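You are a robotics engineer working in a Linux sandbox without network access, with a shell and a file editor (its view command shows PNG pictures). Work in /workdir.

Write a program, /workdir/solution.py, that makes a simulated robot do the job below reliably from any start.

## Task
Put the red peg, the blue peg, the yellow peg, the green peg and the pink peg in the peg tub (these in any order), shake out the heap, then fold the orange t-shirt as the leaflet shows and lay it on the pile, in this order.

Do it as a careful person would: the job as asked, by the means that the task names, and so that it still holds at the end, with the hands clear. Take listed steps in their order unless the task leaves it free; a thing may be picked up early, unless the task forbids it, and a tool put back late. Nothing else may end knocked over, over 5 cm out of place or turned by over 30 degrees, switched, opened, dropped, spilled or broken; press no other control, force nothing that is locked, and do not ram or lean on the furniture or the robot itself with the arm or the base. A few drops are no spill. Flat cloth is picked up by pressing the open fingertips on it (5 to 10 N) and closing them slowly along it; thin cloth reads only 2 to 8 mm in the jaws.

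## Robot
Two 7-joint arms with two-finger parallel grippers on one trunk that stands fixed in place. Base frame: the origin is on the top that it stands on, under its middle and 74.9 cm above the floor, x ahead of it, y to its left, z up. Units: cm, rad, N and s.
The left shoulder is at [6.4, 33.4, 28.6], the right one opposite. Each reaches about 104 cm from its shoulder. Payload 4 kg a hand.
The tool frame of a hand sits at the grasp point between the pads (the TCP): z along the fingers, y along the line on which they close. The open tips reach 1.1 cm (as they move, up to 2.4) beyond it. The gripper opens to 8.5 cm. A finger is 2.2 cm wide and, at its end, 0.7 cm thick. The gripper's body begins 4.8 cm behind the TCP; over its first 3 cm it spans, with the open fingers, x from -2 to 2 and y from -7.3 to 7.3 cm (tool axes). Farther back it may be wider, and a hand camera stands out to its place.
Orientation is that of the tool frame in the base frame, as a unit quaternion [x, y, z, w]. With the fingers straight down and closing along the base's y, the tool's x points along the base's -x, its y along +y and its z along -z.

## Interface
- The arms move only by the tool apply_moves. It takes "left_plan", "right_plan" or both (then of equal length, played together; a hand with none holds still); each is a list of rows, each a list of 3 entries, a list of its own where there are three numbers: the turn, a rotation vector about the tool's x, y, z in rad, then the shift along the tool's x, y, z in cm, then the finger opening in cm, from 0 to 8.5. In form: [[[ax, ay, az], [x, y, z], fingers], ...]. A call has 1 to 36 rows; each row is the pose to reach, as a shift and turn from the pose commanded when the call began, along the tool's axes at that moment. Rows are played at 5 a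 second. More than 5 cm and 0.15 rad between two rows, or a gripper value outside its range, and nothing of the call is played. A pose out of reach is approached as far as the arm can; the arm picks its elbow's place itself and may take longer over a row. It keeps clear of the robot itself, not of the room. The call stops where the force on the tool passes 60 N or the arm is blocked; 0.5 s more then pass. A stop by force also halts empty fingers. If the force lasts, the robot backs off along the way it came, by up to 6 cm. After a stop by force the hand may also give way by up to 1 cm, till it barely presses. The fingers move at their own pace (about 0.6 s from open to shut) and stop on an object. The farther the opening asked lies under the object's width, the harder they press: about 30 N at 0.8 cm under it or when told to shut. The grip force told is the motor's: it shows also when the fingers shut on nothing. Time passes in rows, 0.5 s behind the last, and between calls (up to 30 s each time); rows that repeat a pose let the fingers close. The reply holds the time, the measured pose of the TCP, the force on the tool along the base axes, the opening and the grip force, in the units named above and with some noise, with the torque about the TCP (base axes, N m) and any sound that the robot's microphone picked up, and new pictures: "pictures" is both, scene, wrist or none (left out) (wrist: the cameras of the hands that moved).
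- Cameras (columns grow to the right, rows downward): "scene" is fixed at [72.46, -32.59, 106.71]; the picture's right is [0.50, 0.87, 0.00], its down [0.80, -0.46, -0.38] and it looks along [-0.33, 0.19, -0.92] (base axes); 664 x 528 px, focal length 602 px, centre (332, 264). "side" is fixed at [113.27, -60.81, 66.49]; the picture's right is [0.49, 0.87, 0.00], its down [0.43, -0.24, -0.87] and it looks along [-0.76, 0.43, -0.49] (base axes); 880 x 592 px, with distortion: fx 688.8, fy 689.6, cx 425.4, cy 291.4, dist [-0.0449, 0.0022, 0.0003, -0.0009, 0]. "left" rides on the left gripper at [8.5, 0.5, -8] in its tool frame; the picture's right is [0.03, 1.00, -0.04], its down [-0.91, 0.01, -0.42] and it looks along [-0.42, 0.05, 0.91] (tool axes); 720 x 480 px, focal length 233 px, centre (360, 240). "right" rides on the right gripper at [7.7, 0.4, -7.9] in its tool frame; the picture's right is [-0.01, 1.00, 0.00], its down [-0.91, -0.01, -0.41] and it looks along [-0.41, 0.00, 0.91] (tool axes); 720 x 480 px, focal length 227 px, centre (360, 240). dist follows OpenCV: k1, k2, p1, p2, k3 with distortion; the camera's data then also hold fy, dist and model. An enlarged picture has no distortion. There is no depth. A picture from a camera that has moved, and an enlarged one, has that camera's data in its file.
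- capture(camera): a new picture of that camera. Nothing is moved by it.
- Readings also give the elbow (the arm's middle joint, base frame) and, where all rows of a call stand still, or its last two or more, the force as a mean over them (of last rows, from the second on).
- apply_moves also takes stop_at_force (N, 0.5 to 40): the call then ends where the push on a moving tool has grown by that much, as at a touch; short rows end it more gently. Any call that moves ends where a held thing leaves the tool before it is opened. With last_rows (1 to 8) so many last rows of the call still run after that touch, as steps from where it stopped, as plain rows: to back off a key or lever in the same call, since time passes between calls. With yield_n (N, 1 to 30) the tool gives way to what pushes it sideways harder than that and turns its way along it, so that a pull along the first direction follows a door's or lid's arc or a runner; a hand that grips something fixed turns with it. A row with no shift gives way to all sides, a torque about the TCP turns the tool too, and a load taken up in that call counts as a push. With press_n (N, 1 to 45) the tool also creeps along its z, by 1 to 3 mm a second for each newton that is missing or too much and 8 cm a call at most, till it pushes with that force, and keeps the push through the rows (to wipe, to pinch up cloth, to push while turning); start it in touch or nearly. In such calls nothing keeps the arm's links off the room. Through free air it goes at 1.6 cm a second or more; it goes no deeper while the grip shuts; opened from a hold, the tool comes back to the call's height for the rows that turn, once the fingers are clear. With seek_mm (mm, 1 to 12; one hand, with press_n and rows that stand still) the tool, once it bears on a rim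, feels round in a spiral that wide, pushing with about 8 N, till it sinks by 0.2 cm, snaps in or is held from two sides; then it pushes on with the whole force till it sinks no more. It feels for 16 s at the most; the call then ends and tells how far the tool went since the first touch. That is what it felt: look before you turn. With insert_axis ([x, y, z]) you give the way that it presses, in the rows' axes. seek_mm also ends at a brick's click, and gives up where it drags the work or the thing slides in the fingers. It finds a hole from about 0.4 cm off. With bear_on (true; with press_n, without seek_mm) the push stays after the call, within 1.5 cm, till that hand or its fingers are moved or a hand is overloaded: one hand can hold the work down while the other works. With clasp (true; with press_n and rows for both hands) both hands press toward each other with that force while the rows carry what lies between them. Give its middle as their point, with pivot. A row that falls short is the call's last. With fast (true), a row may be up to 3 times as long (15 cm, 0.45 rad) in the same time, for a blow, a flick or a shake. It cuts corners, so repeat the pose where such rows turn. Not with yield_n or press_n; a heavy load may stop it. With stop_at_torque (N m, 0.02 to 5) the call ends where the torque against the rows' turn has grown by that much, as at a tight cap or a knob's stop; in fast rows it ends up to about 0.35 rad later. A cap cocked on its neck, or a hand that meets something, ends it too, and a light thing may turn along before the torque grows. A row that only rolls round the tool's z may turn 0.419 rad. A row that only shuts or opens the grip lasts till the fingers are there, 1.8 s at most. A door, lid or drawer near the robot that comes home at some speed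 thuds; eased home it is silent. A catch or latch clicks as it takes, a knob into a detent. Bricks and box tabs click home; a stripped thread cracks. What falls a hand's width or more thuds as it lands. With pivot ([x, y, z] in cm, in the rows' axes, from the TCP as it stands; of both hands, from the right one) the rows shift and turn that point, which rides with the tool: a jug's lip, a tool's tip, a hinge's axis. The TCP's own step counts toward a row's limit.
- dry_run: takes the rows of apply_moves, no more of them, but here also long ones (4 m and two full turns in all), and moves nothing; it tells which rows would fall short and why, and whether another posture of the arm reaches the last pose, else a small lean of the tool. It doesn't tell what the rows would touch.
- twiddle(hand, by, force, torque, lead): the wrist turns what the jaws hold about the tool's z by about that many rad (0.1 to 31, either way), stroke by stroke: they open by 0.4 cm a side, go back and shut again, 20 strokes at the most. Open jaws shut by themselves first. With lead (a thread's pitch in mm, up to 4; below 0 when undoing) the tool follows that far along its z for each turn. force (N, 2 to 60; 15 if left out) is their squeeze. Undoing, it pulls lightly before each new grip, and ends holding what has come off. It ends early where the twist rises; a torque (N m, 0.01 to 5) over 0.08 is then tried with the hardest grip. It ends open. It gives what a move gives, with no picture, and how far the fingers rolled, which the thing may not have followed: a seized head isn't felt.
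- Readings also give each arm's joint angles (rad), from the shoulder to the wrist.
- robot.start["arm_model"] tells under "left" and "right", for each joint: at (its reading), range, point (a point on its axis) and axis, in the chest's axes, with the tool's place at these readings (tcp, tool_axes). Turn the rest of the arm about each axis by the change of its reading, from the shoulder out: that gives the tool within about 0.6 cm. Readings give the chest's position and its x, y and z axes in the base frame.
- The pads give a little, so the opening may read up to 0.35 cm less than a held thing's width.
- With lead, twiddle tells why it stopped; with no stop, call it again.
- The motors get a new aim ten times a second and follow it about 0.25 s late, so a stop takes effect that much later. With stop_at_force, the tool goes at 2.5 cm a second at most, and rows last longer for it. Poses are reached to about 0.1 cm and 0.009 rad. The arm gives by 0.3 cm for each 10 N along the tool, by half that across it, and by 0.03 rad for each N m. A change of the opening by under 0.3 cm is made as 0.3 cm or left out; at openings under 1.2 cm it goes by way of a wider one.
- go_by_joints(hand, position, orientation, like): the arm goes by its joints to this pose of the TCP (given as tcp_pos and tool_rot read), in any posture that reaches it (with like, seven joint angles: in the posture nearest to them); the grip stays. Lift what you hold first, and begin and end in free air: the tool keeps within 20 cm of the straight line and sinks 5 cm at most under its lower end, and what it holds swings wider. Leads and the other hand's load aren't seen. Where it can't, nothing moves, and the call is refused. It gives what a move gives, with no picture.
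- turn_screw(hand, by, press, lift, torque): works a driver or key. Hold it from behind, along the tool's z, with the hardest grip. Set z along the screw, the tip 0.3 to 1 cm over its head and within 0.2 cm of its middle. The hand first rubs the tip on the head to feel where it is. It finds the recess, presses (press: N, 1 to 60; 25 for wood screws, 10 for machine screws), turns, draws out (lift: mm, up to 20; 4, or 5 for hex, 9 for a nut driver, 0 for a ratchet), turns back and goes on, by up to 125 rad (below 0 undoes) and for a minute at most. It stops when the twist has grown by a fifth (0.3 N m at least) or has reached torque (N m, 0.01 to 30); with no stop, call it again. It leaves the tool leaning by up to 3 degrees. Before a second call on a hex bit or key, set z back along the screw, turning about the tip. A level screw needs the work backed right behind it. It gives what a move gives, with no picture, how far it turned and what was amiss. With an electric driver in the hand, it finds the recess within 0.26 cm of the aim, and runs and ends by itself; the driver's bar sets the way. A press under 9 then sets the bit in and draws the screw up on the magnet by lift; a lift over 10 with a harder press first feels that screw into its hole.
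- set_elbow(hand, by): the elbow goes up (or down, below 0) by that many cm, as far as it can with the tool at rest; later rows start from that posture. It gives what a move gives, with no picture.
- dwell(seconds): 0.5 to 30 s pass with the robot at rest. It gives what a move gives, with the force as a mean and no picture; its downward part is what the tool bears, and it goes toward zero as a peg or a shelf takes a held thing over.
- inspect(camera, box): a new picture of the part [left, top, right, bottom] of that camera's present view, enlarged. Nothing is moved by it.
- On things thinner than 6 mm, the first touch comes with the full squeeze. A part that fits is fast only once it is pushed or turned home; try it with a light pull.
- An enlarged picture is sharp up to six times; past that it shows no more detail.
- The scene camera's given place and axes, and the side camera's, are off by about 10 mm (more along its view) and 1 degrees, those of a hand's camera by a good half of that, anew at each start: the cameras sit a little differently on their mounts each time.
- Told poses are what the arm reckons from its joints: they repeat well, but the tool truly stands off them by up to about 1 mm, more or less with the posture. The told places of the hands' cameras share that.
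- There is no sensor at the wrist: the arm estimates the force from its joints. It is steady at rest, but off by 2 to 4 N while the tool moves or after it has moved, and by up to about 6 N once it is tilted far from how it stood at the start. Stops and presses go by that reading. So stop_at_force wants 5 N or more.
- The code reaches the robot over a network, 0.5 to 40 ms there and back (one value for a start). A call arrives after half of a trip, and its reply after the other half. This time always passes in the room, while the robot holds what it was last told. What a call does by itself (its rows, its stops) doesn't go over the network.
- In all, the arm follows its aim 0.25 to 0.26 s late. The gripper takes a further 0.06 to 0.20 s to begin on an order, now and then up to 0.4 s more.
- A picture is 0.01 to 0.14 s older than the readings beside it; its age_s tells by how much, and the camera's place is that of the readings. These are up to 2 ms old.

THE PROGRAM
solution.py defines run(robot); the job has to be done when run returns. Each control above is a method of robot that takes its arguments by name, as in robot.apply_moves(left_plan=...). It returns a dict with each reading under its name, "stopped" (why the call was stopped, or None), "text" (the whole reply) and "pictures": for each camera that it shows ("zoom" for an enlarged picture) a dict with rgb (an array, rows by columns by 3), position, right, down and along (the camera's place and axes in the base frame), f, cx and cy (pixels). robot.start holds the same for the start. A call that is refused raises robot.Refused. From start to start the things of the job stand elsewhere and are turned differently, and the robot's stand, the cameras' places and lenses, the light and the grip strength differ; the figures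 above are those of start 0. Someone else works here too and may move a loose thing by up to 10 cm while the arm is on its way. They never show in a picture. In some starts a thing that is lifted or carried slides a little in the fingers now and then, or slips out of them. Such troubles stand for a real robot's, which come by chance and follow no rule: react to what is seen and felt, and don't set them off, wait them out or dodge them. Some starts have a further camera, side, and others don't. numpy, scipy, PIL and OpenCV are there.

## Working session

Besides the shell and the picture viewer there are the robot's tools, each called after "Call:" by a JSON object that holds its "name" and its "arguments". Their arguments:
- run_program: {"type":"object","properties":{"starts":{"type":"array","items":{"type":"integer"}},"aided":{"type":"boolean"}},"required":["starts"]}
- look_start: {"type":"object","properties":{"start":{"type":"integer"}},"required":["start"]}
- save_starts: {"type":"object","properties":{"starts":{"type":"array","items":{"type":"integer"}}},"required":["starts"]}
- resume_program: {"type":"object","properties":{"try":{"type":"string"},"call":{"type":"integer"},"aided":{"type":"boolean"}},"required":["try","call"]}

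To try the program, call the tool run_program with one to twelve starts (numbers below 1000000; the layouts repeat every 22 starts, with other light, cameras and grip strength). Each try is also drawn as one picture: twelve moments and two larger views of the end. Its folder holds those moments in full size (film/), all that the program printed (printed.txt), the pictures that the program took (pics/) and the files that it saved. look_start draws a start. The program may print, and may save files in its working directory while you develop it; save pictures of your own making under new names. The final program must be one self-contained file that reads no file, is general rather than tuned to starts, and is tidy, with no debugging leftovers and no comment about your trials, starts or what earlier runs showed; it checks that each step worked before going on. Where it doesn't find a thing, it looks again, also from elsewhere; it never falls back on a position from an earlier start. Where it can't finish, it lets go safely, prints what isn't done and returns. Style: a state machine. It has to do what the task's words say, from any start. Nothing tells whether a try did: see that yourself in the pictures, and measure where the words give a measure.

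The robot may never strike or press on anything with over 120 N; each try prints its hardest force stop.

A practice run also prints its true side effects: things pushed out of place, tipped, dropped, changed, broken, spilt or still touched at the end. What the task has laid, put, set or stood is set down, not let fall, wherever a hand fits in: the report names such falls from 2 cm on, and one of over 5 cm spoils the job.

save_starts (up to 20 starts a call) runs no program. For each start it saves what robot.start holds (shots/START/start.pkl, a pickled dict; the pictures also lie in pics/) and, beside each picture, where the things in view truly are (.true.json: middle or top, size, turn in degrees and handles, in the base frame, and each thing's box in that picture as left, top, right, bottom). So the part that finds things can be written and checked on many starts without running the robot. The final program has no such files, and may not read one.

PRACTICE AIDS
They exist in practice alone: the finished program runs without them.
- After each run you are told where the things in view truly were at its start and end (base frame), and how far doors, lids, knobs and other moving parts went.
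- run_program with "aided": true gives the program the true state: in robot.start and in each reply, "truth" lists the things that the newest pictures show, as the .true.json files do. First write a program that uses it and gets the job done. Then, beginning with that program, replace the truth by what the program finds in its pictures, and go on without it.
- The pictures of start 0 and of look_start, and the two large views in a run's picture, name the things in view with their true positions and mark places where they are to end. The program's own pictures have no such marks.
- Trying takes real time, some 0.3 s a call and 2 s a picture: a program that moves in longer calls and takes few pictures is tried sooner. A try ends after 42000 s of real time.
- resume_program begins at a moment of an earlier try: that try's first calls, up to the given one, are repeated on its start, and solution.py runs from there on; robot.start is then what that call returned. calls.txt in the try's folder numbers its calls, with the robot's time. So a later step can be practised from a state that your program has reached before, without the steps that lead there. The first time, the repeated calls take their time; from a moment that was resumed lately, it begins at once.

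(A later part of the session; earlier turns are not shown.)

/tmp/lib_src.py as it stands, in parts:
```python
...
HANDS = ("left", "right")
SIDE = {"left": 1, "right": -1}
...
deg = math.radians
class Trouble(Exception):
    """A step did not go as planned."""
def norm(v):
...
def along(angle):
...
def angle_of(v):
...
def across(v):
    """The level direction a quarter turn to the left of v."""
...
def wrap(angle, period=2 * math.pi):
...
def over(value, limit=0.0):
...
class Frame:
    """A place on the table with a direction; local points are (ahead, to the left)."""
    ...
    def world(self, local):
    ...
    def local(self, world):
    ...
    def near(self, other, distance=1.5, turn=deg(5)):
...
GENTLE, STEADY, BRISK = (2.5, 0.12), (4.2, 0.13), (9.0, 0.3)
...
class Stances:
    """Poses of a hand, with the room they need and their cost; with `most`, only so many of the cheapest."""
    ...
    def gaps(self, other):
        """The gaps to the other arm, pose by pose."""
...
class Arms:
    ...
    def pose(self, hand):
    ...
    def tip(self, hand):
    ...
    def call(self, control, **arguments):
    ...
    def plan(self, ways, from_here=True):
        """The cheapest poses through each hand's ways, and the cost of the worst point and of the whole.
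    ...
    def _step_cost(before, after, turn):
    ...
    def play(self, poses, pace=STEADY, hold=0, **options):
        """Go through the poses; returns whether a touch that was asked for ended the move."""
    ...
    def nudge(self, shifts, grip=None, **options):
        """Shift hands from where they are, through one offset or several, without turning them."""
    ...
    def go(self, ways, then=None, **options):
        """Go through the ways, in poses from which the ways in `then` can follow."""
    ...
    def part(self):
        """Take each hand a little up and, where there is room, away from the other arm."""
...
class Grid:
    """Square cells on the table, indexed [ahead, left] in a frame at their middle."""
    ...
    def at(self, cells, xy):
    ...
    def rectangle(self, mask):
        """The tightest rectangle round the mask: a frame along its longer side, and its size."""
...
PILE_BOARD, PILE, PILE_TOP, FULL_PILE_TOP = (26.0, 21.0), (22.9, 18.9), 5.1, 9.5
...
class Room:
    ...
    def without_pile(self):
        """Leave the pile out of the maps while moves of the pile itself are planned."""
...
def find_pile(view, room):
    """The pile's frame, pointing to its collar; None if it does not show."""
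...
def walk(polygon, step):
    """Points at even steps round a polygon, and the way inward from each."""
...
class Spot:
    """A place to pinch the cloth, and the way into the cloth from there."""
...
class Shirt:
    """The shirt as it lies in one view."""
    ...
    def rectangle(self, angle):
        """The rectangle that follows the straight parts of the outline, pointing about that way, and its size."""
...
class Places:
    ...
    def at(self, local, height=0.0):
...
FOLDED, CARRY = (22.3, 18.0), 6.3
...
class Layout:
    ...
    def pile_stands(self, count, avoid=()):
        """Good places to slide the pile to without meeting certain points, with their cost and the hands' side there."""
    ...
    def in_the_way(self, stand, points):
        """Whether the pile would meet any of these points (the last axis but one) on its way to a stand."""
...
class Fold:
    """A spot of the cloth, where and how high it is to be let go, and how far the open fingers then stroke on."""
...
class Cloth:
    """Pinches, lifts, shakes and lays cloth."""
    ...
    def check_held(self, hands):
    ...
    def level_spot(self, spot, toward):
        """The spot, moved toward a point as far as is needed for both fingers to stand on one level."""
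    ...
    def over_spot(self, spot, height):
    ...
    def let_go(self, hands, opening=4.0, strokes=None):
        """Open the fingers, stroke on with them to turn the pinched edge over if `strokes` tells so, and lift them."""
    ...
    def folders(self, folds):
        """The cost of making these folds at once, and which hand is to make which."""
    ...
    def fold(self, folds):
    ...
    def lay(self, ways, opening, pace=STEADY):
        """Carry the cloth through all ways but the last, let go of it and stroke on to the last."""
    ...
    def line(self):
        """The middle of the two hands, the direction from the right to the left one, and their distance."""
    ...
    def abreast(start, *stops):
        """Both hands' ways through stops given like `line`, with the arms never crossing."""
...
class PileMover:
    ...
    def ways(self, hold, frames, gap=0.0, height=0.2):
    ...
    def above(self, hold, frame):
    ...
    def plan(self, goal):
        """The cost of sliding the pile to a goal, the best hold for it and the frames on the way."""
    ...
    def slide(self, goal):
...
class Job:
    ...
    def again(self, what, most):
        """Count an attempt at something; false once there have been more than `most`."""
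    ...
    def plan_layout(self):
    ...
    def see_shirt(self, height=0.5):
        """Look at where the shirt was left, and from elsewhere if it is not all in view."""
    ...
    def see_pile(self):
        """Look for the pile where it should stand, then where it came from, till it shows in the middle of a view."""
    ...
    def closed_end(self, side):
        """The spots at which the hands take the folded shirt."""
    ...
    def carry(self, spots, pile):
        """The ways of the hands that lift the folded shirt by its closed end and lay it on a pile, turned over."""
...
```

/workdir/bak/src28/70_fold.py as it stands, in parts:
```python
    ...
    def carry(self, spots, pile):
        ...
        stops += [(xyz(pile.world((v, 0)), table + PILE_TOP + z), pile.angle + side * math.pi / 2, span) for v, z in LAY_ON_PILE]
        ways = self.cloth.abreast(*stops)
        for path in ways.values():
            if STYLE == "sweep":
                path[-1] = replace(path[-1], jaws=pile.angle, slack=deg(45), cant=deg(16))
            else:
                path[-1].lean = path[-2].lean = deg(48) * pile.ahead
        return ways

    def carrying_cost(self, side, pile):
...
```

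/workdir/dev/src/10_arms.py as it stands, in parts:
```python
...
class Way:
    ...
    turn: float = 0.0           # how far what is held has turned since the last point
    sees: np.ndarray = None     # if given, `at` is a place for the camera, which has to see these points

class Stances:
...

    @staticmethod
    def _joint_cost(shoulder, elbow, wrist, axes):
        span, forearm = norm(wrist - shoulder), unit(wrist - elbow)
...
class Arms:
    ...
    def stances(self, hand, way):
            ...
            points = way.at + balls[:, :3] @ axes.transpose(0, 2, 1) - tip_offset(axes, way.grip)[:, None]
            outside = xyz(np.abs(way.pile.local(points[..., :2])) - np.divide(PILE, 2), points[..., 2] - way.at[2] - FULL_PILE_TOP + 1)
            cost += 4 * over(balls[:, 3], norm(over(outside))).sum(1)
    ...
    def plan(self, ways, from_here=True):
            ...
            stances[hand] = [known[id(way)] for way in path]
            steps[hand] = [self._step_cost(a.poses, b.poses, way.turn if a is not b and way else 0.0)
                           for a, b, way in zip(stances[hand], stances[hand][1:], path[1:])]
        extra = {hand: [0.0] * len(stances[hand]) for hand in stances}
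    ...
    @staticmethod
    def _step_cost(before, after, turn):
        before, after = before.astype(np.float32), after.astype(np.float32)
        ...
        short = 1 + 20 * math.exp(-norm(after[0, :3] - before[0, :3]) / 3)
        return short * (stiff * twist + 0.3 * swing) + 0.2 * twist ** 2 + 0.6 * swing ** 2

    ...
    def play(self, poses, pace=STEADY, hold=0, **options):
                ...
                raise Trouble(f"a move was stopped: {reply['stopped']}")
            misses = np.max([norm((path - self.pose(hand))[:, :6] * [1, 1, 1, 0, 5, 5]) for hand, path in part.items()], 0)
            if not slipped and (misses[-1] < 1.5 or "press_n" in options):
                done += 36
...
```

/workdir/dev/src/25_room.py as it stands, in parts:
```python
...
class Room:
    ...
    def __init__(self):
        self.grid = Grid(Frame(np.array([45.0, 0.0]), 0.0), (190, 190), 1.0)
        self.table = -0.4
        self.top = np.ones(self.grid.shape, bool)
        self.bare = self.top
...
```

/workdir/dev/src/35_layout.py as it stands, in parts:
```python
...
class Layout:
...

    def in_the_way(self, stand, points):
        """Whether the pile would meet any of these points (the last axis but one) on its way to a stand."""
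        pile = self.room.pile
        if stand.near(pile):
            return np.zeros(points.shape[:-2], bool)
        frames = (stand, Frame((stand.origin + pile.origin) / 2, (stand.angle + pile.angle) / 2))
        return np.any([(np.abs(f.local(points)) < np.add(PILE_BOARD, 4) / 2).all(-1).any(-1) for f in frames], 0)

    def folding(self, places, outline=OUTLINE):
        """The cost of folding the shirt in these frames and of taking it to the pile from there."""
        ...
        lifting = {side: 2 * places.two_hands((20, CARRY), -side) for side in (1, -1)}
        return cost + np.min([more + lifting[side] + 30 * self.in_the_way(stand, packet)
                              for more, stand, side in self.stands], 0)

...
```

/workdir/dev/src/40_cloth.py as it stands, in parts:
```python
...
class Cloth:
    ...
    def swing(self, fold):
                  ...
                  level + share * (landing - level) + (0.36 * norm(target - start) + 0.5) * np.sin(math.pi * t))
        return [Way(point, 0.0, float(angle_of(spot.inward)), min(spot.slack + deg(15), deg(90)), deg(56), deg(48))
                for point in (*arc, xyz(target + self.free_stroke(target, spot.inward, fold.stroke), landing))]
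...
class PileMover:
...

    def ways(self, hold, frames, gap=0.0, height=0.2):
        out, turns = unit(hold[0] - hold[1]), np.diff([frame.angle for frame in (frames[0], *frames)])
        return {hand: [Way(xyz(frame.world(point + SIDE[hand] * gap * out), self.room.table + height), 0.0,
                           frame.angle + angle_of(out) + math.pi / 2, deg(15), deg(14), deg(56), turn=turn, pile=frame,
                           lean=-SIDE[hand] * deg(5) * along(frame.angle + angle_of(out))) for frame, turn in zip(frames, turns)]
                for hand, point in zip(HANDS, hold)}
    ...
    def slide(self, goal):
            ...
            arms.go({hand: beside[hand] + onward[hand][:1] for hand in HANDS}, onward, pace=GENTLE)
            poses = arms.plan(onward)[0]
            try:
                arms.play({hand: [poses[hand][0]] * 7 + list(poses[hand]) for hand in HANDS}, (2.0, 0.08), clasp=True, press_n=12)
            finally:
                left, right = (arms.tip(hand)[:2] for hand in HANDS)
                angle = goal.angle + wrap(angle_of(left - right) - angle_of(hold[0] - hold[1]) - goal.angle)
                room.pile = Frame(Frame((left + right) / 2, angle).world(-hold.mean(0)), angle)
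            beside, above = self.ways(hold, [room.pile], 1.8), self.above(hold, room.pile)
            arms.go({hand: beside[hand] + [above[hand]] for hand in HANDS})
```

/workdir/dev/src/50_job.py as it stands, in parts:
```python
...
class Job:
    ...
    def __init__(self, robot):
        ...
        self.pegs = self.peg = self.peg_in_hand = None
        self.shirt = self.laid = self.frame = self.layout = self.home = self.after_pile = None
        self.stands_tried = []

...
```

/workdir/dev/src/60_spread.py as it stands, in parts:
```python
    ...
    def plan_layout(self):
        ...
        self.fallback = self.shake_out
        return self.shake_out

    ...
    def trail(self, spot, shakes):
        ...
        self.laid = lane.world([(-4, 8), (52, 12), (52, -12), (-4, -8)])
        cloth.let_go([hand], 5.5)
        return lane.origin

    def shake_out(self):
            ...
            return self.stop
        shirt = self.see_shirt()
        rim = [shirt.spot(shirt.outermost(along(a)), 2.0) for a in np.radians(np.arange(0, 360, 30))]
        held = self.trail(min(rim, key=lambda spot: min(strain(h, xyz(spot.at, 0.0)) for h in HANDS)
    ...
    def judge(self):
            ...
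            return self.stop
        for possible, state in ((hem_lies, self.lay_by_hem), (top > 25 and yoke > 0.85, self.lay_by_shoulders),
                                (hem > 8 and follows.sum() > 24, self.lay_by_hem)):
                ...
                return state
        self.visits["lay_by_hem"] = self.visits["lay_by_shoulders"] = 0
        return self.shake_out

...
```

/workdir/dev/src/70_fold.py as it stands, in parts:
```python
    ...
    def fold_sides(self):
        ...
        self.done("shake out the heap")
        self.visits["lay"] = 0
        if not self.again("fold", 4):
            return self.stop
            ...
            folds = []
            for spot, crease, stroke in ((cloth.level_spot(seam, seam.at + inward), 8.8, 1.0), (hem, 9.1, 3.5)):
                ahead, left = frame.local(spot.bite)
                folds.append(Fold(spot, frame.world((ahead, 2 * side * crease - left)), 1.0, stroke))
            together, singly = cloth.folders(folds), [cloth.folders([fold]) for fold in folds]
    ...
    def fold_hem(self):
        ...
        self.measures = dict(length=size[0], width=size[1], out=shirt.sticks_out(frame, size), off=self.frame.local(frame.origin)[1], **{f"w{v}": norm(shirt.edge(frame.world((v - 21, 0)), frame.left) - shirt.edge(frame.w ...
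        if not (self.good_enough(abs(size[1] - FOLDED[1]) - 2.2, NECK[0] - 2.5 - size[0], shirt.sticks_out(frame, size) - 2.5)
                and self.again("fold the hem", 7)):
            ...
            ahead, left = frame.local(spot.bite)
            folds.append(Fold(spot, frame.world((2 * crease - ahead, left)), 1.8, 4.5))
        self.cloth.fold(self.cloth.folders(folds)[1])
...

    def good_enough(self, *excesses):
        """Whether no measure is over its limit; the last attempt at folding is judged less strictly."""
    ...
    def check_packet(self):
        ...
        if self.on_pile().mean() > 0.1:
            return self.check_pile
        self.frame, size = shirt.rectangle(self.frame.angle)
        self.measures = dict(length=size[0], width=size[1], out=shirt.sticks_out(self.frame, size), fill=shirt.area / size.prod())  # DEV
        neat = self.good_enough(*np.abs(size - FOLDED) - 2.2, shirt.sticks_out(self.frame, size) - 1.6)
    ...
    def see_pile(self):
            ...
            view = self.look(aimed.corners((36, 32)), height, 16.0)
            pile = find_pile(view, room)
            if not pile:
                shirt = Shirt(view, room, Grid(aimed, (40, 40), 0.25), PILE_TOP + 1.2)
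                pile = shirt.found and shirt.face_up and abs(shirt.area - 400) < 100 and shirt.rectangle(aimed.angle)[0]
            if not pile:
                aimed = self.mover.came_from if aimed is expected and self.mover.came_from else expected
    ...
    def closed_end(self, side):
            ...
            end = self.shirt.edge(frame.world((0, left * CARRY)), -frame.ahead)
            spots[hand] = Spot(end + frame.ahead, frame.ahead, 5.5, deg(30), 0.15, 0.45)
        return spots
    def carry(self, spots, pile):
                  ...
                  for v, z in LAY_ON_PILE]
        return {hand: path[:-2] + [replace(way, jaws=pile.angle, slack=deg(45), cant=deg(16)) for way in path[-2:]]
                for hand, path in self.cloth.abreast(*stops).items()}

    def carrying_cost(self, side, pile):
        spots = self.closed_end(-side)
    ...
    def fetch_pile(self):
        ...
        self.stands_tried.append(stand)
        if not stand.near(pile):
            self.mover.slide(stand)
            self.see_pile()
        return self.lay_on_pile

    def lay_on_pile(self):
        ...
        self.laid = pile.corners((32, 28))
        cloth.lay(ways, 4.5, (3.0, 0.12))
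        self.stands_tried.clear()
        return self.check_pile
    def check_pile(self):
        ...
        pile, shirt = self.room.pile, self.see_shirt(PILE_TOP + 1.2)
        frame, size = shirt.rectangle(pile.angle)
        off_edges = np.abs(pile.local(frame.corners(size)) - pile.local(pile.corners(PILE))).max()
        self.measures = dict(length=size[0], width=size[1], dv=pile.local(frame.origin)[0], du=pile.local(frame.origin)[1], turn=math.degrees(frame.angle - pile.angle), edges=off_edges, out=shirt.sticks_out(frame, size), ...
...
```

View /workdir/view/a.png

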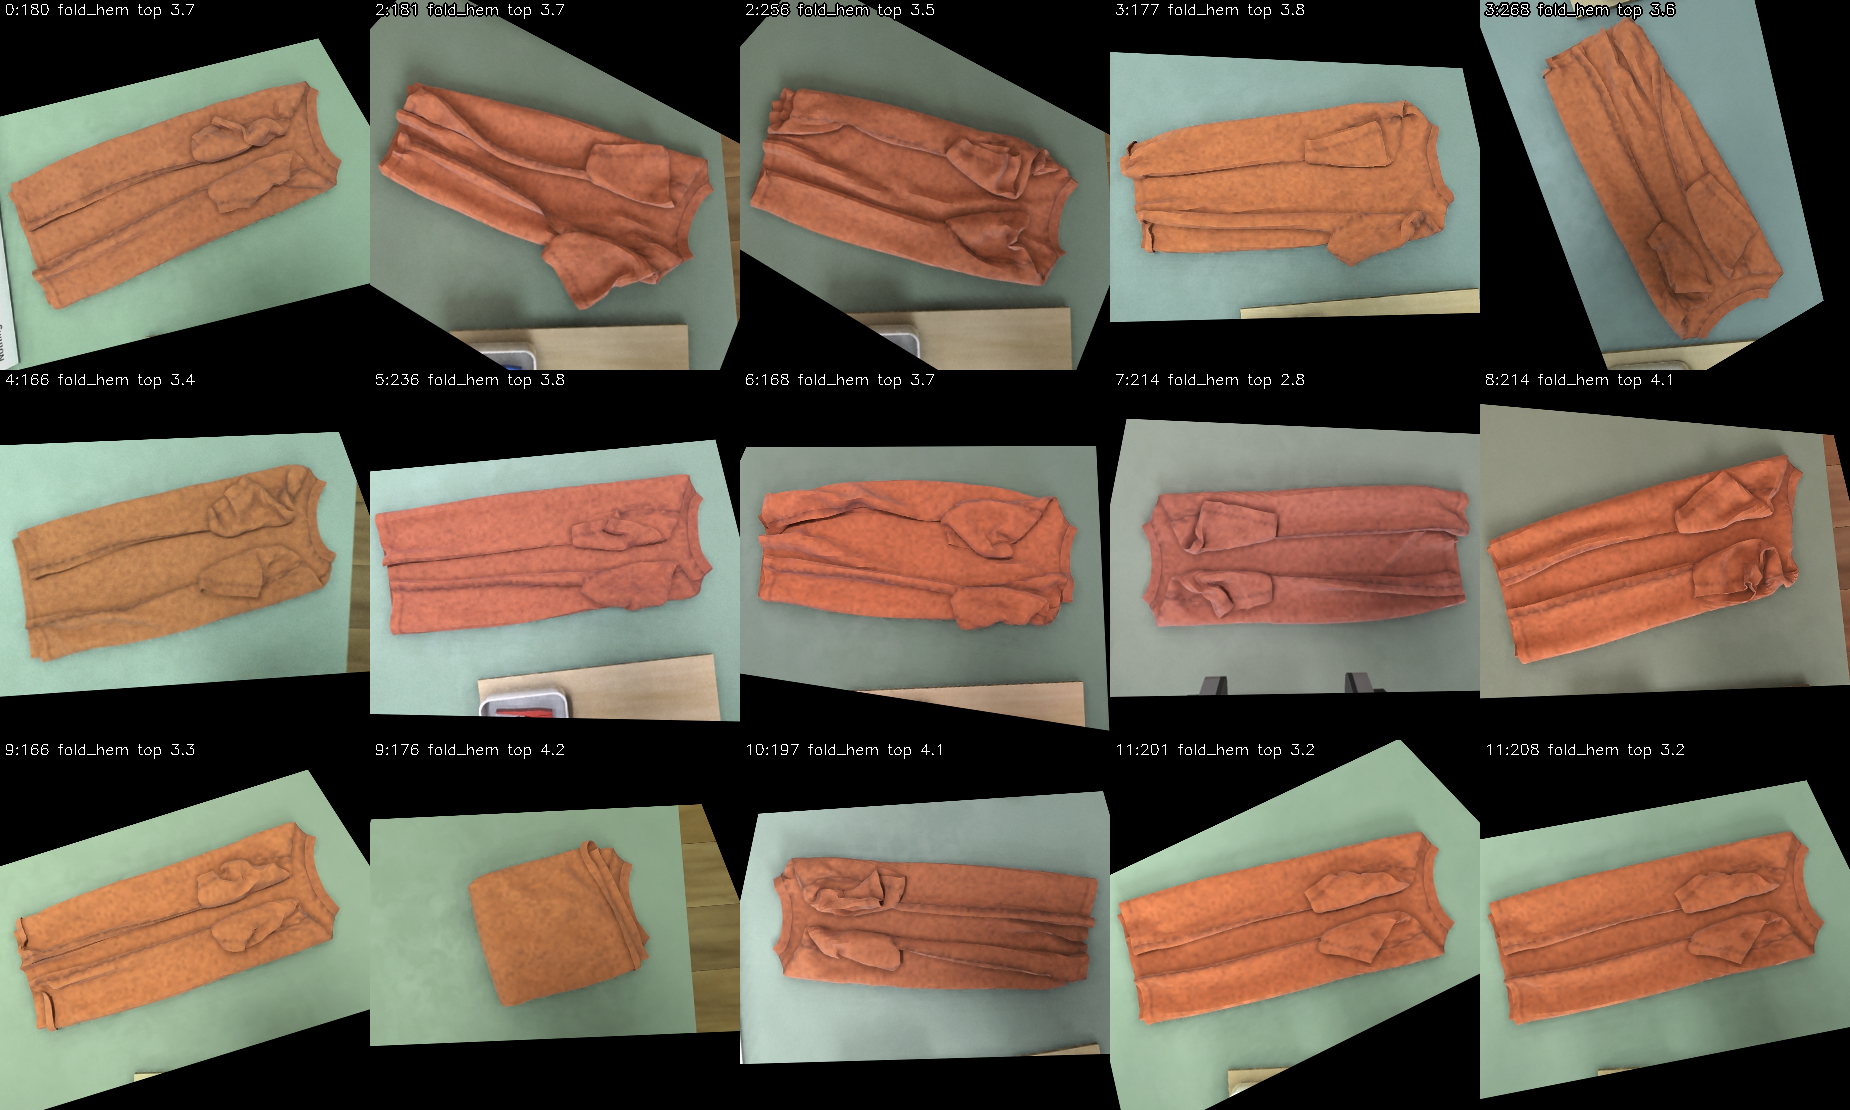

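```bash
cd /workdir && cp -r dev/src bak/src29 && python3 - <<'E'
import sys; sys.path.insert(0,'tools')
from ed import F
with F('10') as f:
    f.rep('''    sees: np.ndarray = None ''','''    rigid: float = 0.0          # how much it matters that the hand neither twists nor pitches against what it holds
    sees: np.ndarray = None ''')
    f.rep("points[..., 2] - way.at[2] - FULL_PILE_TOP + 1)","points[..., 2] - way.at[2] - self.room.pile_top)")
    f.rep('''self._step_cost(a.poses, b.poses, way.turn if a is not b and way else 0.0)
''','''self._step_cost(a.poses, b.poses, *((way.turn, way.rigid) if a is not b and way else ()))
''')
    f.rep("def _step_cost(before, after, turn):","def _step_cost(before, after, turn=0.0, rigid=0.0):")
    f.rep('''        return short * (stiff * twist + 0.3 * swing) + 0.2 * twist ** 2 + 0.6 * swing ** 2''',
'''        first, second = ((poses[:, 4:6] * along(poses[:, 3])).sum(1) for poses in (before, after))
        wrench = twist + np.abs(second - first[:, None])
        return short * (stiff * twist + 0.3 * swing) + 0.2 * twist ** 2 + 0.6 * swing ** 2 + rigid * wrench''')
    f.rep('''            misses = np.max([norm((path - self.pose(hand))[:, :6] * [1, 1, 1, 0, 5, 5]) for hand, path in part.items()], 0)
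''','''            if "fast" in options and not slipped and self._misses(part)[-1] > 0.6:
                self.call("dwell", seconds=0.5)
            misses = self._misses(part)
''')
    f.rep('''    @staticmethod
    def _within(''','''    def _misses(self, paths):
        """How far the hands are from each row of their paths."""
        return np.max([norm((path - self.pose(hand))[:, :6] * [1, 1, 1, 0, 5, 5]) for hand, path in paths.items()], 0)

    @staticmethod
    def _within(''')
with F('25') as f:
    f.rep("        self.table = -0.4\n","        self.table, self.pile_top = -0.4, PILE_TOP\n")
with F('35') as f:
    f.between('    def in_the_way','    def folding','''    def in_the_way(self, stand, points):
        """How far the pile would run into these points (the last axis but one) on its way to a stand."""
        pile = self.room.pile
        frames = (stand, Frame((stand.origin + pile.origin) / 2, (stand.angle + pile.angle) / 2))
        depth = np.max([(np.add(PILE_BOARD, 5) / 2 - np.abs(f.local(points))).min(-1).max(-1) for f in frames], 0)
        return over(depth) * (not stand.near(pile))

''')
    f.rep('''more + lifting[side] + 30 * self.in_the_way(stand, packet)
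                              for more''','''more + lifting[side] + 2 * self.in_the_way(stand, packet)
                              + 1.5 * np.abs(wrap(stand.angle + math.pi - places.angle)) for more''')
with F('40') as f:
    f.rep("min(spot.slack + deg(15), deg(90)), deg(56), deg(48))","min(spot.slack + deg(15), deg(90)), deg(56), deg(48), rigid=2.0)")
    f.rep("deg(15), deg(14), deg(56), turn=turn","deg(15), deg(6), deg(56), turn=turn")
    f.rep("lean=-SIDE[hand] * deg(5) * along(frame.angle + angle_of(out))) for","lean=np.zeros(2)) for")
    f.rep("gap=0.0, height=0.2","gap=0.0, height=0.15")
    f.between('            poses = arms.plan(onward)[0]\n','            beside, above =','''            poses = arms.plan(onward)[0]
            arms.nudge({hand: np.zeros((6, 3)) for hand in HANDS}, clasp=True, press_n=10)
            clasped = self.feel(hold, room.pile.angle)
            try:
                if clasped:
                    arms.play({hand: [arms.pose(hand)] * 3 + list(poses[hand][1:]) for hand in HANDS}, (2.0, 0.08), clasp=True, press_n=12)
            finally:
                clasped = clasped and self.feel(hold, goal.angle)
''')
    f.rep('''            arms.go({hand: beside[hand] + [above[hand]] for hand in HANDS})
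''','''            arms.go({hand: beside[hand] + [above[hand]] for hand in HANDS})
        if not clasped:
            raise Trouble("the hands did not hold the pile's board")

    def feel(self, hold, angle):
        """Note where the pile stands between the hands, turned to about that angle; returns whether they are on its board."""
        left, right = (self.arms.tip(hand)[:2] for hand in HANDS)
        angle += wrap(angle_of(left - right) - angle_of(hold[0] - hold[1]) - angle)
        self.room.pile = Frame(Frame((left + right) / 2, angle).world(-hold.mean(0)), angle)
        return abs(norm(left - right) - norm(hold[0] - hold[1]) - 1.0) < 2.2
''')
with F('50') as f:
    f.rep('''        self.shirt = self.laid = self.frame = self.layout = self.home = self.after_pile = None
''','''        self.shirt = self.laid = self.frame = self.layout = self.home = self.cover = self.after_pile = None
        self.widest = 0.0
''')
with F('60') as f:
    f.rep('''        shirt = self.see_shirt()
        rim = [''','''        shirt, self.widest = self.see_shirt(), 0.0
        rim = [''')
    f.rep('''        for possible, state in (''','''        if shirt.area > self.widest + 60:
            self.widest, self.visits["lay_by_hem"], self.visits["lay_by_shoulders"] = shirt.area, 0, 0
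        for possible, state in (''')
    f.rep('''        self.visits["lay_by_hem"] = self.visits["lay_by_shoulders"] = 0
        return self.shake_out''','''        return self.shake_out''')
with F('70') as f:
    f.rep('''self.visits["lay"] = 0
''','''self.visits["lay"] = self.visits["tuck"] = 0
''')
    f.rep('''for spot, crease, stroke in ((cloth.level_spot(seam, seam.at + inward), 8.8, 1.0), (hem, 9.1, 3.5)):''',
          '''for spot, crease, stroke in ((cloth.level_spot(seam, seam.at + inward), 8.8, 1.0), (hem, 8.0, 3.2)):''')
    f.rep("left)), 1.0, stroke))","left)), 1.5, stroke))")
    f.rep('''        if not (self.good_enough(abs(size[1]''','''        if np.abs(self.frame.local(shirt.outline)[:, 1]).max() > FOLDED[1] / 2 + 1.6 and self.again("tuck", 3):
            return self.tuck
        if not (self.good_enough(abs(size[1]''')
    f.rep('''    def good_enough(''','''    def tuck(self):
        """Fold in what still stands out at a side of the strip."""
        frame, outline = self.frame, self.frame.local(self.shirt.outline)
        ahead, left = outline[np.argmax(np.abs(outline[:, 1]))]
        side = np.sign(left)
        spot = Spot(frame.world((ahead, left - 0.8 * side)), -side * frame.left, 3.0)
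        spot = self.cloth.level_spot(spot, spot.at + spot.inward)
        target = frame.world((ahead, side * np.clip(17.0 - abs(left), 1.0, 5.5)))
        self.cloth.fold(self.cloth.folders([Fold(spot, target, 2.2, 2.5)])[1])
        return self.fold_hem

    def good_enough(''')
    f.rep("left)), 1.8, 4.5))","left)), 2.2, 4.5))")
    f.rep('''            pile = find_pile(view, room)
            if not pile:
                shirt = Shirt(view, room, Grid(aimed, (40, 40), 0.25), PILE_TOP + 1.2)
                pile = shirt.found and shirt.face_up and abs(shirt.area - 400) < 100 and shirt.rectangle(aimed.angle)[0]
''','''            if self.cover is None:
                pile = find_pile(view, room)
            else:
                shirt = Shirt(view, room, Grid(aimed, (60, 60), 0.25), PILE_TOP + 1.2)
                pile = shirt.found and Frame(Frame(shirt.centre, aimed.angle).world(-self.cover), aimed.angle)
''')
    f.between('''        return {hand: path[:-2] + [replace''','    def carrying_cost','''        ways = self.cloth.abreast(*stops)
        for left, right in zip(*ways.values()):
            for way in (left, right):
                way.jaws, way.slack, way.rigid = angle_of(left.at - right.at) + math.pi / 2, deg(15), 10.0
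                way.cant, way.lean = deg(16 if way.at[2] < table + PILE_TOP + 2 else 48), np.zeros(2)
        return ways

''')
    f.rep("5.5, deg(30), 0.15, 0.45)","5.5, deg(15), 0.15, 0.45)")
    f.rep('''        if not stand.near(pile):
            self.mover.slide(stand)
            self.see_pile()
        return self.lay_on_pile''','''        if not stand.near(pile):
            self.mover.slide(stand)
            if not self.see_pile().near(stand, 2.5, deg(8)):
                return self.check_packet
        return self.lay_on_pile''')
    f.rep('''        cloth.lay(ways, 4.5, (3.0, 0.12))
''','''        carry, lay = ({hand: path[part] for hand, path in ways.items()} for part in np.s_[:-5, -5:])
        self.arms.go(carry, lay, pace=(3.0, 0.12), hold=2)
        cloth.check_held(HANDS)
        cloth.lay(lay, 4.5, GENTLE)
''')
    f.rep('''        frame, size = shirt.rectangle(pile.angle)
''','''        self.cover, self.room.pile_top = pile.local(shirt.centre), FULL_PILE_TOP - 1
        frame, size = shirt.rectangle(pile.angle)
''')
    f.rep('''        cloth.let_go([hand], 5.5)
        return self.check_packet''','''        cloth.let_go([hand], 5.5)
        return self.check_packet''')
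    f.rep('''            return self.check_pile
        self.frame, size =''','''            return self.check_pile
        self.cover, self.room.pile_top = None, PILE_TOP
        self.frame, size =''')
open('dev/hang.py','w').write('''

# ======== pictures of the hanging packet
_lay = Cloth.lay
def _hang(self, ways, opening, pace=STEADY):
    if _S.get("state") == "lay_on_pile":
        rb = self.arms.robot; mid = self.line()[0]; P = self.room.pile
        for cam, pic in rb.start["pictures"].items():
            if cam in HANDS: rep = rb.capture(camera=cam)
            else:
                s = np.array([pic["right"], pic["down"], pic["along"]]) @ (mid - [0, 0, 11] - pic["position"]); c = s[:2] / s[2] * pic["f"] + [pic["cx"], pic["cy"]]; r = 19 / s[2] * pic["f"]
                h, w = np.shape(pic["rgb"])[:2]
                try: rep = rb.inspect(camera=cam, box=[int(v) for v in np.clip([*(c - r), *(c + r)], 0, [w, h, w, h])])
                except rb.Refused: continue
            _S["n"] += 1
            cv2.imwrite(f"hang{_S['n']:03d}_{cam}.jpg", np.asarray(next(iter(rep["pictures"].values()))["rgb"], np.uint8)[..., ::-1])
            tr = rep.get("truth", []); tr = tr["things"] if isinstance(tr, dict) else tr
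            for x in tr: _S["truth"][x["name"]] = dict(x, call=_S["n"])
        t = _S["truth"].get("orange t-shirt")
        loc = lambda p: _r([*(P.local(np.array(p[:2])) - P.local(mid[:2])), p[2] - mid[2]])
        if t: print("   HANG neck", loc(t["neck"]), "hem", *map(loc, t["own_corners"][:2]), "cuffs", *map(loc, t["own_corners"][2:]), "L", loc(self.arms.tip("left")))
    return _lay(self, ways, opening, pace)
Cloth.lay = _hang
''')
E
cat tools/dry.py tools/fake.py
```

```text
"""plan the cloth work on all known layouts with the fake robot"""
from fake import *
import traceback
ims=[]; want=list(map(int,sys.argv[1:]))
for s,f in rooms().items():
  if want and s not in want: continue
  im=None
  for side,col in ((1,(255,140,0)),(-1,(0,200,255))):
    j,rb=job(f); t=time.time(); j.plan_layout(); cost,fr=j.layout.benches[side]
    if im is None: im,px=plot(j.room)
    out=f"{s} side {side:2d} bench {cost:.1f} {fr.origin.round()} {math.degrees(fr.angle):.0f}"
    cv2.polylines(im,[px(fr.world(S.OUTLINE))],True,col,1)
    def see(h=0): return j.shirt
    j.see_shirt=see; j.see_pile=lambda: (j.arms.travel({},16),j.room.pile)[1]
    R_=lambda a,b,w: fr.world([(a,w),(b,w),(b,-w),(a,-w)])
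    j.frame=fr; j.visits["fold"]=0
    for st,P in (('lay_by_hem',fr.world(S.OUTLINE)),('lay_by_shoulders',fr.world(S.OUTLINE)),('fold_sides',fr.world(S.OUTLINE)),('fold_hem',R_(0,42,9)),('check_packet',R_(20,42,9)),('fetch_pile',None),('lay_on_pile',None),('return_pile',None)):
        if P is not None: j.shirt=poly_shirt(P)
        j.worst=[0]
        try: getattr(j,st)(); j.arms.travel({},14)
        except S.Trouble as e: out+=' !'+str(e)[:12]
        if st!='check_packet': out+=f" {st.split('_')[-1][:4]} {max(j.worst):.0f}"
        if st=='fetch_pile':
            p=j.room.pile; out+=f" {p.origin.round()} {math.degrees(p.angle):.0f}"
            cv2.polylines(im,[px(p.corners(S.PILE_BOARD)),px(p.world([(0,0),(13,0)]))],True,col,1)
    print(out,f"sim {rb.t:.0f} cpu {time.time()-t:.0f}",flush=True)
  im=im[60:380,80:390].copy(); label(im,str(s)); ims.append(im)
sheet(ims,'/workdir/view/a.png',5)
"""a robot that reaches every pose at once, and a shirt made of a polygon: to try the planning alone"""
import sys,time,math; sys.path.insert(0,'/workdir/tools')
from pk import *
from scipy.spatial.transform import Rotation as R
class Fake:
    class Refused(Exception): pass
    def __init__(s):
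        s.start=pickle.load(open('/workdir/shots/0/start.pkl','rb')); s.n=dict(s.start); s.t=0; s.rows=0
    def rep(s):
        for h in S.HANDS:
            tcp=np.array(s.n[h+'_tcp_pos']); ax=R.from_quat(s.n[h+'_tool_rot']).as_matrix()
            s.n[h+'_elbow']=S.raised_elbow(h,tcp-31*ax[:,2])[1]; s.n[h+'_joint angles']=[-S.SIDE[h]*S.azimuth(h,tcp)]
        s.n['stopped']=None; s.n['text']=''; return dict(s.n)
    def apply_moves(s,**k):
        for h in S.HANDS:
            if h+'_plan' in k:
                P=k[h+'_plan']; m=3 if k.get('fast') else 1
                sh=np.array([[0,0,0]]+[r[1] for r in P]); ro=R.from_rotvec([[0,0,0]]+[r[0] for r in P])
                assert S.norm(np.diff(sh,axis=0)).max()<=5*m and (ro[:-1].inv()*ro[1:]).magnitude().max()<=0.15*m
                a,t,g=P[-1]; r=R.from_quat(s.n[h+'_tool_rot'])
                s.n[h+'_tcp_pos']=np.array(s.n[h+'_tcp_pos'])+r.apply(t); s.n[h+'_tool_rot']=(r*R.from_rotvec(a)).as_quat(); s.n[h+'_opening']=max(g,0.7); n=len(P)
        s.t+=0.2*n+0.5; return s.rep()
    def go_by_joints(s,hand,position,orientation,like):
        s.n[hand+'_tcp_pos']=position; s.n[hand+'_tool_rot']=orientation; return s.rep()
    def set_elbow(s,**k): return s.rep()
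def poly_shirt(P):
    sh=S.Shirt.__new__(S.Shirt); g=sh.grid=S.Grid(S.Frame(P.mean(0),0.0),(72,72),0.25)
    sh.mask=cv2.fillPoly(np.zeros(g.shape,np.uint8),[np.rint(g.index(P)[:,::-1]).astype(np.int32)],1)>0
    sh.points=g.xy[sh.mask]; sh.face_up=False; sh.found=True; sh.centre=sh.points.mean(0); sh.area=g.area(sh.mask)
    sh.outline=g.place(cv2.findContours(sh.mask.astype(np.uint8),cv2.RETR_EXTERNAL,cv2.CHAIN_APPROX_NONE)[0][0][:,0,::-1]); return sh
def rooms():
    out={}
    for f in sorted(glob.glob('/workdir/runs/0*_start*/log.txt')):
        r,s=int(f.split('/')[-2][:3]),int(f.split('start')[1][:-8])
        if r>=25 and s%22 not in out and len(files(r,s))>9: out[s%22]=files(r,s)[9]
    return dict(sorted(out.items()))
def job(f):
    rb=Fake(); j=S.Job(rb); j.room.__dict__.update(room(load(f)).__dict__)
    for h in S.HANDS: j.arms.grip[h]=4.0; j.arms.unwind(h,[*S.REST[h],S.azimuth(h,S.REST[h]),0,0])
    j.worst=[]; fo=j.arms.follow
    def follow(p,w,**k): j.worst.append(w); return fo(p,w,**k)
    j.arms.follow=follow
    return j,rb
def plot(r):
    im=np.zeros(r.grid.shape+(3,),np.uint8); im[r.top]=(0,90,0); im[r.floor>0]=(150,120,60); im[r.heights>0]=(200,200,200)
    im=cv2.resize(im[::-1,::-1],None,fx=2.5,fy=2.5,interpolation=cv2.INTER_NEAREST)
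    px=lambda P: np.rint((189.5-r.grid.index(P))[...,::-1]*2.5).astype(np.int32)
    for p in S.POSTS: cv2.circle(im,tuple(px(np.array(p)).tolist()),12,(90,90,90),-1)
    return im,px
```

```bash
cd /workdir && python3 - <<'E'
import sys; sys.path.insert(0,'tools')
from ed import F
with F('40') as f:
    f.rep("        left, right = (self.arms.tip(hand)[:2] for hand in HANDS)\n        angle +=","        left, right = ((tcp + 2.0 * axes[:, 2])[:2] for tcp, axes in map(self.arms.tool, HANDS))\n        angle +=")
    f.rep("norm(hold[0] - hold[1]) - 1.0) < 2.2","norm(hold[0] - hold[1])) < 1.8")
with F('tools/fake.py') as f:
    f.rep("    j.arms.follow=follow\n","    j.arms.follow=follow; fe=j.mover.feel; j.mover.feel=lambda *a: fe(*a) or True\n")
E
cd tools; (timeout 550 python3 dry.py 0 2 3 4 5 6 7 > /tmp/a.txt 2>&1 &  timeout 550 python3 dry.py 8 9 10 11 12 13 15 18 21 > /tmp/b.txt 2>&1; wait); cat /tmp/a.txt /tmp/b.txt
```

```text
0 side  1 bench 7.7 [48.  8.] 290 hem 1 shou 3 side 1 hem 5 pile 2 [78.  1.] 37 pile 5 pile 2 sim 140 cpu 23
0 side -1 bench 11.1 [76. -2.] 210 hem 4 shou 1 side 3 hem 3 pile 2 [71.  1.] 22 pile 7 pile 2 sim 141 cpu 23
2 side  1 bench 15.5 [54. 10.] 260 hem 1 shou 1 side 0 hem 1 pile 1 [70. -1.] 36 pile 7 pile 1 sim 135 cpu 21
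2 side -1 bench 14.2 [60.  8.] 250 hem 1 shou 1 side 2 hem 2 pile 1 [70.  2.] 36 pile 4 pile 1 sim 138 cpu 22
3 side  1 bench 14.3 [48.  6.] 280 hem 1 shou 3 side 1 hem 2 pile 2 [ 79. -12.] 66 pile 4 pile 2 sim 137 cpu 21
3 side -1 bench 12.8 [76. -4.] 210 hem 4 shou 1 side 4 hem 3 pile 2 [76. -8.] 36 pile 3 pile 2 sim 138 cpu 24
4 side  1 bench 9.0 [46.  6.] 290 hem 1 shou 3 side 1 hem 3 pile 3 [79. -6.] 78 pile 4 pile 3 sim 136 cpu 20
4 side -1 bench 8.7 [72. -2.] 210 hem 2 shou 1 side 3 hem 2 pile 3 [71. -6.] 33 pile 8 pile 3 sim 137 cpu 22
5 side  1 bench 12.3 [48.  8.] 280 hem 1 shou 2 side 0 hem 2 pile 2 [78. -6.] 32 pile 5 pile 2 sim 134 cpu 21
5 side -1 bench 13.7 [64.  6.] 250 hem 1 shou 1 side 3 hem 3 pile 2 [74. -3.] 61 pile 12 pile 2 sim 131 cpu 23
6 side  1 bench 14.1 [44.  8.] 280 hem 3 shou 2 side 1 hem 3 pile 2 [73. -7.] 27 pile 4 pile 5 sim 137 cpu 24
6 side -1 bench 15.1 [58.  2.] 250 hem 1 shou 1 side 1 hem 1 pile 2 [70. -7.] 27 pile 5 pile 2 sim 135 cpu 21
7 side  1 bench 16.2 [54.  8.] 270 hem 1 shou 3 side 1 hem 7 pile 1 [78. -7.] 88 pile 5 pile 1 sim 133 cpu 19
7 side -1 bench 15.2 [58. -0.] 260 hem 1 shou 3 side 1 hem 2 pile 1 [72. -7.] 73 pile 9 pile 1 sim 135 cpu 19
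/workdir/view/a.png (640, 1550, 3)
8 side  1 bench 9.0 [48. 12.] 290 hem 1 shou 2 side 2 hem 6 pile 2 [68.  7.] 168 pile 18 pile 2 sim 141 cpu 23
8 side -1 bench 11.1 [56. 14.] 270 hem 1 shou 2 side 1 hem 5 pile 2 [68.  7.] 168 pile 21 pile 2 sim 134 cpu 23
9 side  1 bench 6.5 [44. 10.] 290 hem 1 shou 2 side 1 hem 4 pile 2 [74.  1.] 37 pile 5 pile 2 sim 140 cpu 22
9 side -1 bench 9.9 [52. 12.] 270 hem 1 shou 2 side 0 hem 4 pile 2 [ 77. -11.] 82 pile 3 pile 2 sim 134 cpu 21
10 side  1 bench 14.8 [48. 10.] 270 hem 1 shou 2 side 1 hem 2 pile 1 [68.  4.] 31 pile 3 pile 1 sim 136 cpu 21
10 side -1 bench 14.6 [54. 10.] 260 hem 1 shou 1 side 1 hem 1 pile 1 [68.  4.] 31 pile 3 pile 1 sim 136 cpu 21
11 side  1 bench 8.7 [50.  8.] 280 hem 1 shou 3 side 1 hem 3 pile 2 [76. -3.] 26 pile 4 pile 2 sim 139 cpu 22
11 side -1 bench 11.1 [54.  8.] 270 hem 1 shou 3 side 0 hem 2 pile 2 [76. -3.] 40 pile 4 pile 2 sim 139 cpu 20
12 side  1 bench 12.4 [46.  6.] 290 hem 1 shou 3 side 2 hem 3 pile 2 [78. -5.] 46 pile 5 pile 2 sim 137 cpu 22
12 side -1 bench 13.9 [54.  6.] 270 hem 1 shou 3 side 1 hem 2 pile 4 [75. -2.] 31 pile 4 pile 6 sim 137 cpu 23
13 side  1 bench 7.3 [46.  8.] 290 hem 1 shou 3 side 1 hem 4 pile 2 [78. -1.] 53 pile 5 pile 3 sim 139 cpu 23
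13 side -1 bench 7.5 [76. -2.] 210 hem 2 shou 1 side 3 hem 2 pile 2 [75. -4.] 38 pile 6 pile 3 sim 135 cpu 22
15 side  1 bench 11.4 [44. 10.] 300 hem 2 shou 2 side 1 hem 5 pile 2 [78. -1.] 124 pile 13 pile 3 sim 140 cpu 22
15 side -1 bench 13.1 [64.  8.] 260 hem 1 shou 1 side 2 hem 4 pile 3 [78.  2.] 110 pile 4 pile 3 sim 138 cpu 19
18 side  1 bench 11.0 [46.  8.] 280 hem 1 shou 2 side 1 hem 2 pile 1 [74. -2.] 41 pile 3 pile 1 sim 138 cpu 12
18 side -1 bench 13.9 [50.  8.] 270 hem 1 shou 3 side 1 hem 2 pile 1 [74. -4.] 41 pile 4 pile 1 sim 137 cpu 14
21 side  1 bench 0.9 [30. -8.] 0 hem 1 shou 0 side 1 hem 1 pile 0 [57. 18.] 182 pile 2 pile 1 sim 130 cpu 14
21 side -1 bench 6.4 [72. -0.] 190 hem 1 shou 1 side 2 hem 1 pile 0 [43. 21.] 92 pile 18 pile 0 sim 140 cpu 14
/workdir/view/a.png (640, 1550, 3)
```

```bash
cd /workdir/tools && cat > carry.py <<'E'
from fake import *
np.set_printoptions(precision=1,suppress=True,linewidth=200)
L=int(sys.argv[1]); j,rb=job(rooms()[L]); j.plan_layout(); fr=j.layout.benches[1][1]
j.shirt=poly_shirt(fr.world([(20,9),(42,9),(42,-9),(20,-9)])); j.frame=j.shirt.rectangle(fr.angle)[0]
print('pile',j.room.pile, 'leaflet',j.room.leaflet)
stands=sorted(j.layout.pile_stands(5,S.walk(j.shirt.outline,5.0)[0]),key=lambda s:s[0])
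for cost,st,side in stands:
    with j.room.without_pile():
        spots=j.closed_end(-side); ways={h:[j.cloth.over_spot(spots[h],0.0),*p] for h,p in j.carry(spots,st).items()}
        poses,w,t=j.arms.plan(ways,False)
        a,b=(S.Stances(h,poses[h],0.0,j.room) for h in S.HANDS)
    print(f"{cost:.1f}",st.origin,round(math.degrees(st.angle)),side,f"worst {w:.1f} total {t:.1f} slide {j.mover.plan(st)[0]:.1f}")
    if len(sys.argv)>2 and stands[int(sys.argv[2])][1] is st:
        for k in range(len(a.poses)):
            f=lambda p: f"{p[:3]} h{math.degrees(p[3]):.0f} p{math.degrees(p[4:6]@S.along(p[3])):.0f} c{math.degrees(p[4:6]@S.across(S.along(p[3]))):.0f}"
            print('   ',f(a.poses[k]),f"{a.cost[k]:.1f} |",f(b.poses[k]),f"{b.cost[k]:.1f} gap {a.gaps(b)[k]:.1f}")
E
python3 carry.py 8 0; python3 carry.py 0 0
```

```text
pile Frame(origin=array([91.9, -7.5]), angle=np.float64(2.146754979953025)) leaflet Frame(origin=array([50.5, 34.5]), angle=np.float64(-0.03490658503988659))
3.3 [73.9  4.5] 123 -1 worst 7.3 total 45.0 slide 2.0
    [61.6 -6.   0.2] h5 p-6 c-0 0.5 | [ 49.7 -10.    0.2] h5 p25 c0 4.9 gap 1.0
    [ 63.7 -11.8   8.1] h4 p0 c-24 0.4 | [ 51.8 -15.8   8.1] h4 p19 c-0 0.2 gap 3.3
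    [ 66.6 -19.8  19.1] h4 p13 c-24 0.6 | [ 54.6 -23.8  19.1] h4 p19 c8 0.2 gap 3.3
    [ 66.9 -20.7  30.1] h4 p13 c-32 0.8 | [ 55.  -24.8  30.1] h4 p19 c8 0.2 gap 4.0
    [69.2 -0.4 30.1] h11 p13 c-16 0.6 | [57.9 -5.9 30.1] h11 p19 c16 0.2 gap 3.5
    [71.3 19.8 30.2] h18 p13 c-16 0.4 | [60.9 13.1 30.2] h18 p19 c16 0.5 gap 3.4
    [71.3 19.8 26.2] h18 p13 c-16 0.3 | [60.9 13.1 26.2] h18 p19 c16 0.4 gap 3.4
    [73.8 16.  22.9] h18 p13 c-16 0.4 | [63.4  9.3 22.9] h18 p19 c16 0.3 gap 3.4
    [81.8  3.6  9.4] h18 p13 c-16 0.7 | [71.4 -3.1  9.4] h18 p19 c16 0.3 gap 3.4
    [83.5  1.1  6.4] h18 p19 c-16 0.7 | [73.1 -5.6  6.4] h18 p19 c16 0.3 gap 2.9
    [86.2 -3.1  6.4] h18 p31 c-16 0.8 | [75.8 -9.8  6.4] h18 p19 c16 0.4 gap 1.7
3.4 [76.9  1.5] 138 -1 worst 16.8 total 68.6 slide 2.0
4.0 [73.9  4.5] 153 -1 worst 15.9 total 64.8 slide 2.0
4.1 [79.9 -1.5] 123 -1 worst 21.0 total 74.4 slide 2.0
4.4 [67.9  7.5] 168 -1 worst 3.1 total 35.5 slide 1.9
6.5 [76.9  4.5] 48 1 worst 4.5 total 54.2 slide 2.7
7.7 [79.9  4.5] 78 1 worst 3.8 total 55.1 slide 2.0
7.7 [79.9  1.5] 33 1 worst 3.8 total 57.2 slide 2.7
7.9 [82.9 -4.5] 78 1 worst 3.8 total 52.6 slide 2.0
8.0 [76.9 10.5] 33 1 worst 10.5 total 70.2 slide 2.7
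pile Frame(origin=array([ 95.2, -11.4]), angle=np.float64(1.9547687622336491)) leaflet Frame(origin=array([51.8, 26.7]), angle=np.float64(0.17453292519943295))
3.9 [77.2 -2.4] 127 -1 worst 15.8 total 86.0 slide 1.6
    [ 61.6 -10.   -0.6] h20 p-6 c-0 1.8 | [ 49.7 -14.   -0.6] h5 p25 c0 9.0 gap 0.7
    [ 63.7 -15.8   7.2] h19 p-0 c-24 0.4 | [ 51.8 -19.8   7.2] h19 p19 c16 0.3 gap 3.6
    [ 66.6 -23.8  18.2] h19 p6 c-32 0.7 | [ 54.6 -27.8  18.2] h19 p19 c8 0.2 gap 3.2
    [ 66.9 -24.7  29.2] h19 p6 c-40 0.7 | [ 55.  -28.8  29.2] h19 p19 c8 0.2 gap 3.6
    [70.3 -6.  29.3] h28 p6 c-32 0.5 | [ 59.3 -11.8  29.3] h28 p19 c8 0.2 gap 3.1
    [73.6 12.7 29.3] h37 p6 c-24 0.4 | [63.7  5.2 29.3] h37 p25 c16 0.4 gap 4.5
    [73.6 12.7 25.3] h37 p6 c-24 0.4 | [63.7  5.2 25.3] h37 p25 c16 0.3 gap 4.5
    [76.3  9.1 22. ] h37 p6 c-24 0.4 | [66.4  1.6 22. ] h37 p25 c16 0.3 gap 4.5
    [85.2 -2.7  8.5] h22 p19 c-24 0.8 | [ 75.3 -10.2   8.5] h37 p25 c16 0.5 gap 3.5
    [87.  -5.1  5.5] h22 p38 c-16 0.8 | [ 77.1 -12.6   5.5] h37 p25 c16 0.5 gap 2.3
    [90.  -9.1  5.5] h22 p50 c-16 10.4 | [ 80.1 -16.6   5.5] h37 p25 c16 0.7 gap 0.9
4.2 [74.2  0.6] 112 -1 worst 16.0 total 66.5 slide 1.6
4.5 [74.2  0.6] 157 -1 worst 75.1 total 137.3 slide 1.6
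4.7 [80.2 -5.4] 142 -1 worst 112.1 total 237.0 slide 1.6
5.2 [80.2 -5.4] 112 -1 worst 22.8 total 98.1 slide 1.6
6.6 [77.2  0.6] 37 1 worst 3.3 total 46.7 slide 1.7
6.7 [80.2 -2.4] 52 1 worst 4.1 total 52.9 slide 1.7
8.2 [80.2  0.6] 82 1 worst 5.3 total 53.8 slide 1.6
8.3 [80.2 -5.4] 22 1 worst 3.3 total 54.8 slide 4.7
8.6 [83.2 -8.4] 37 1 worst 3.8 total 58.7 slide 2.4
```

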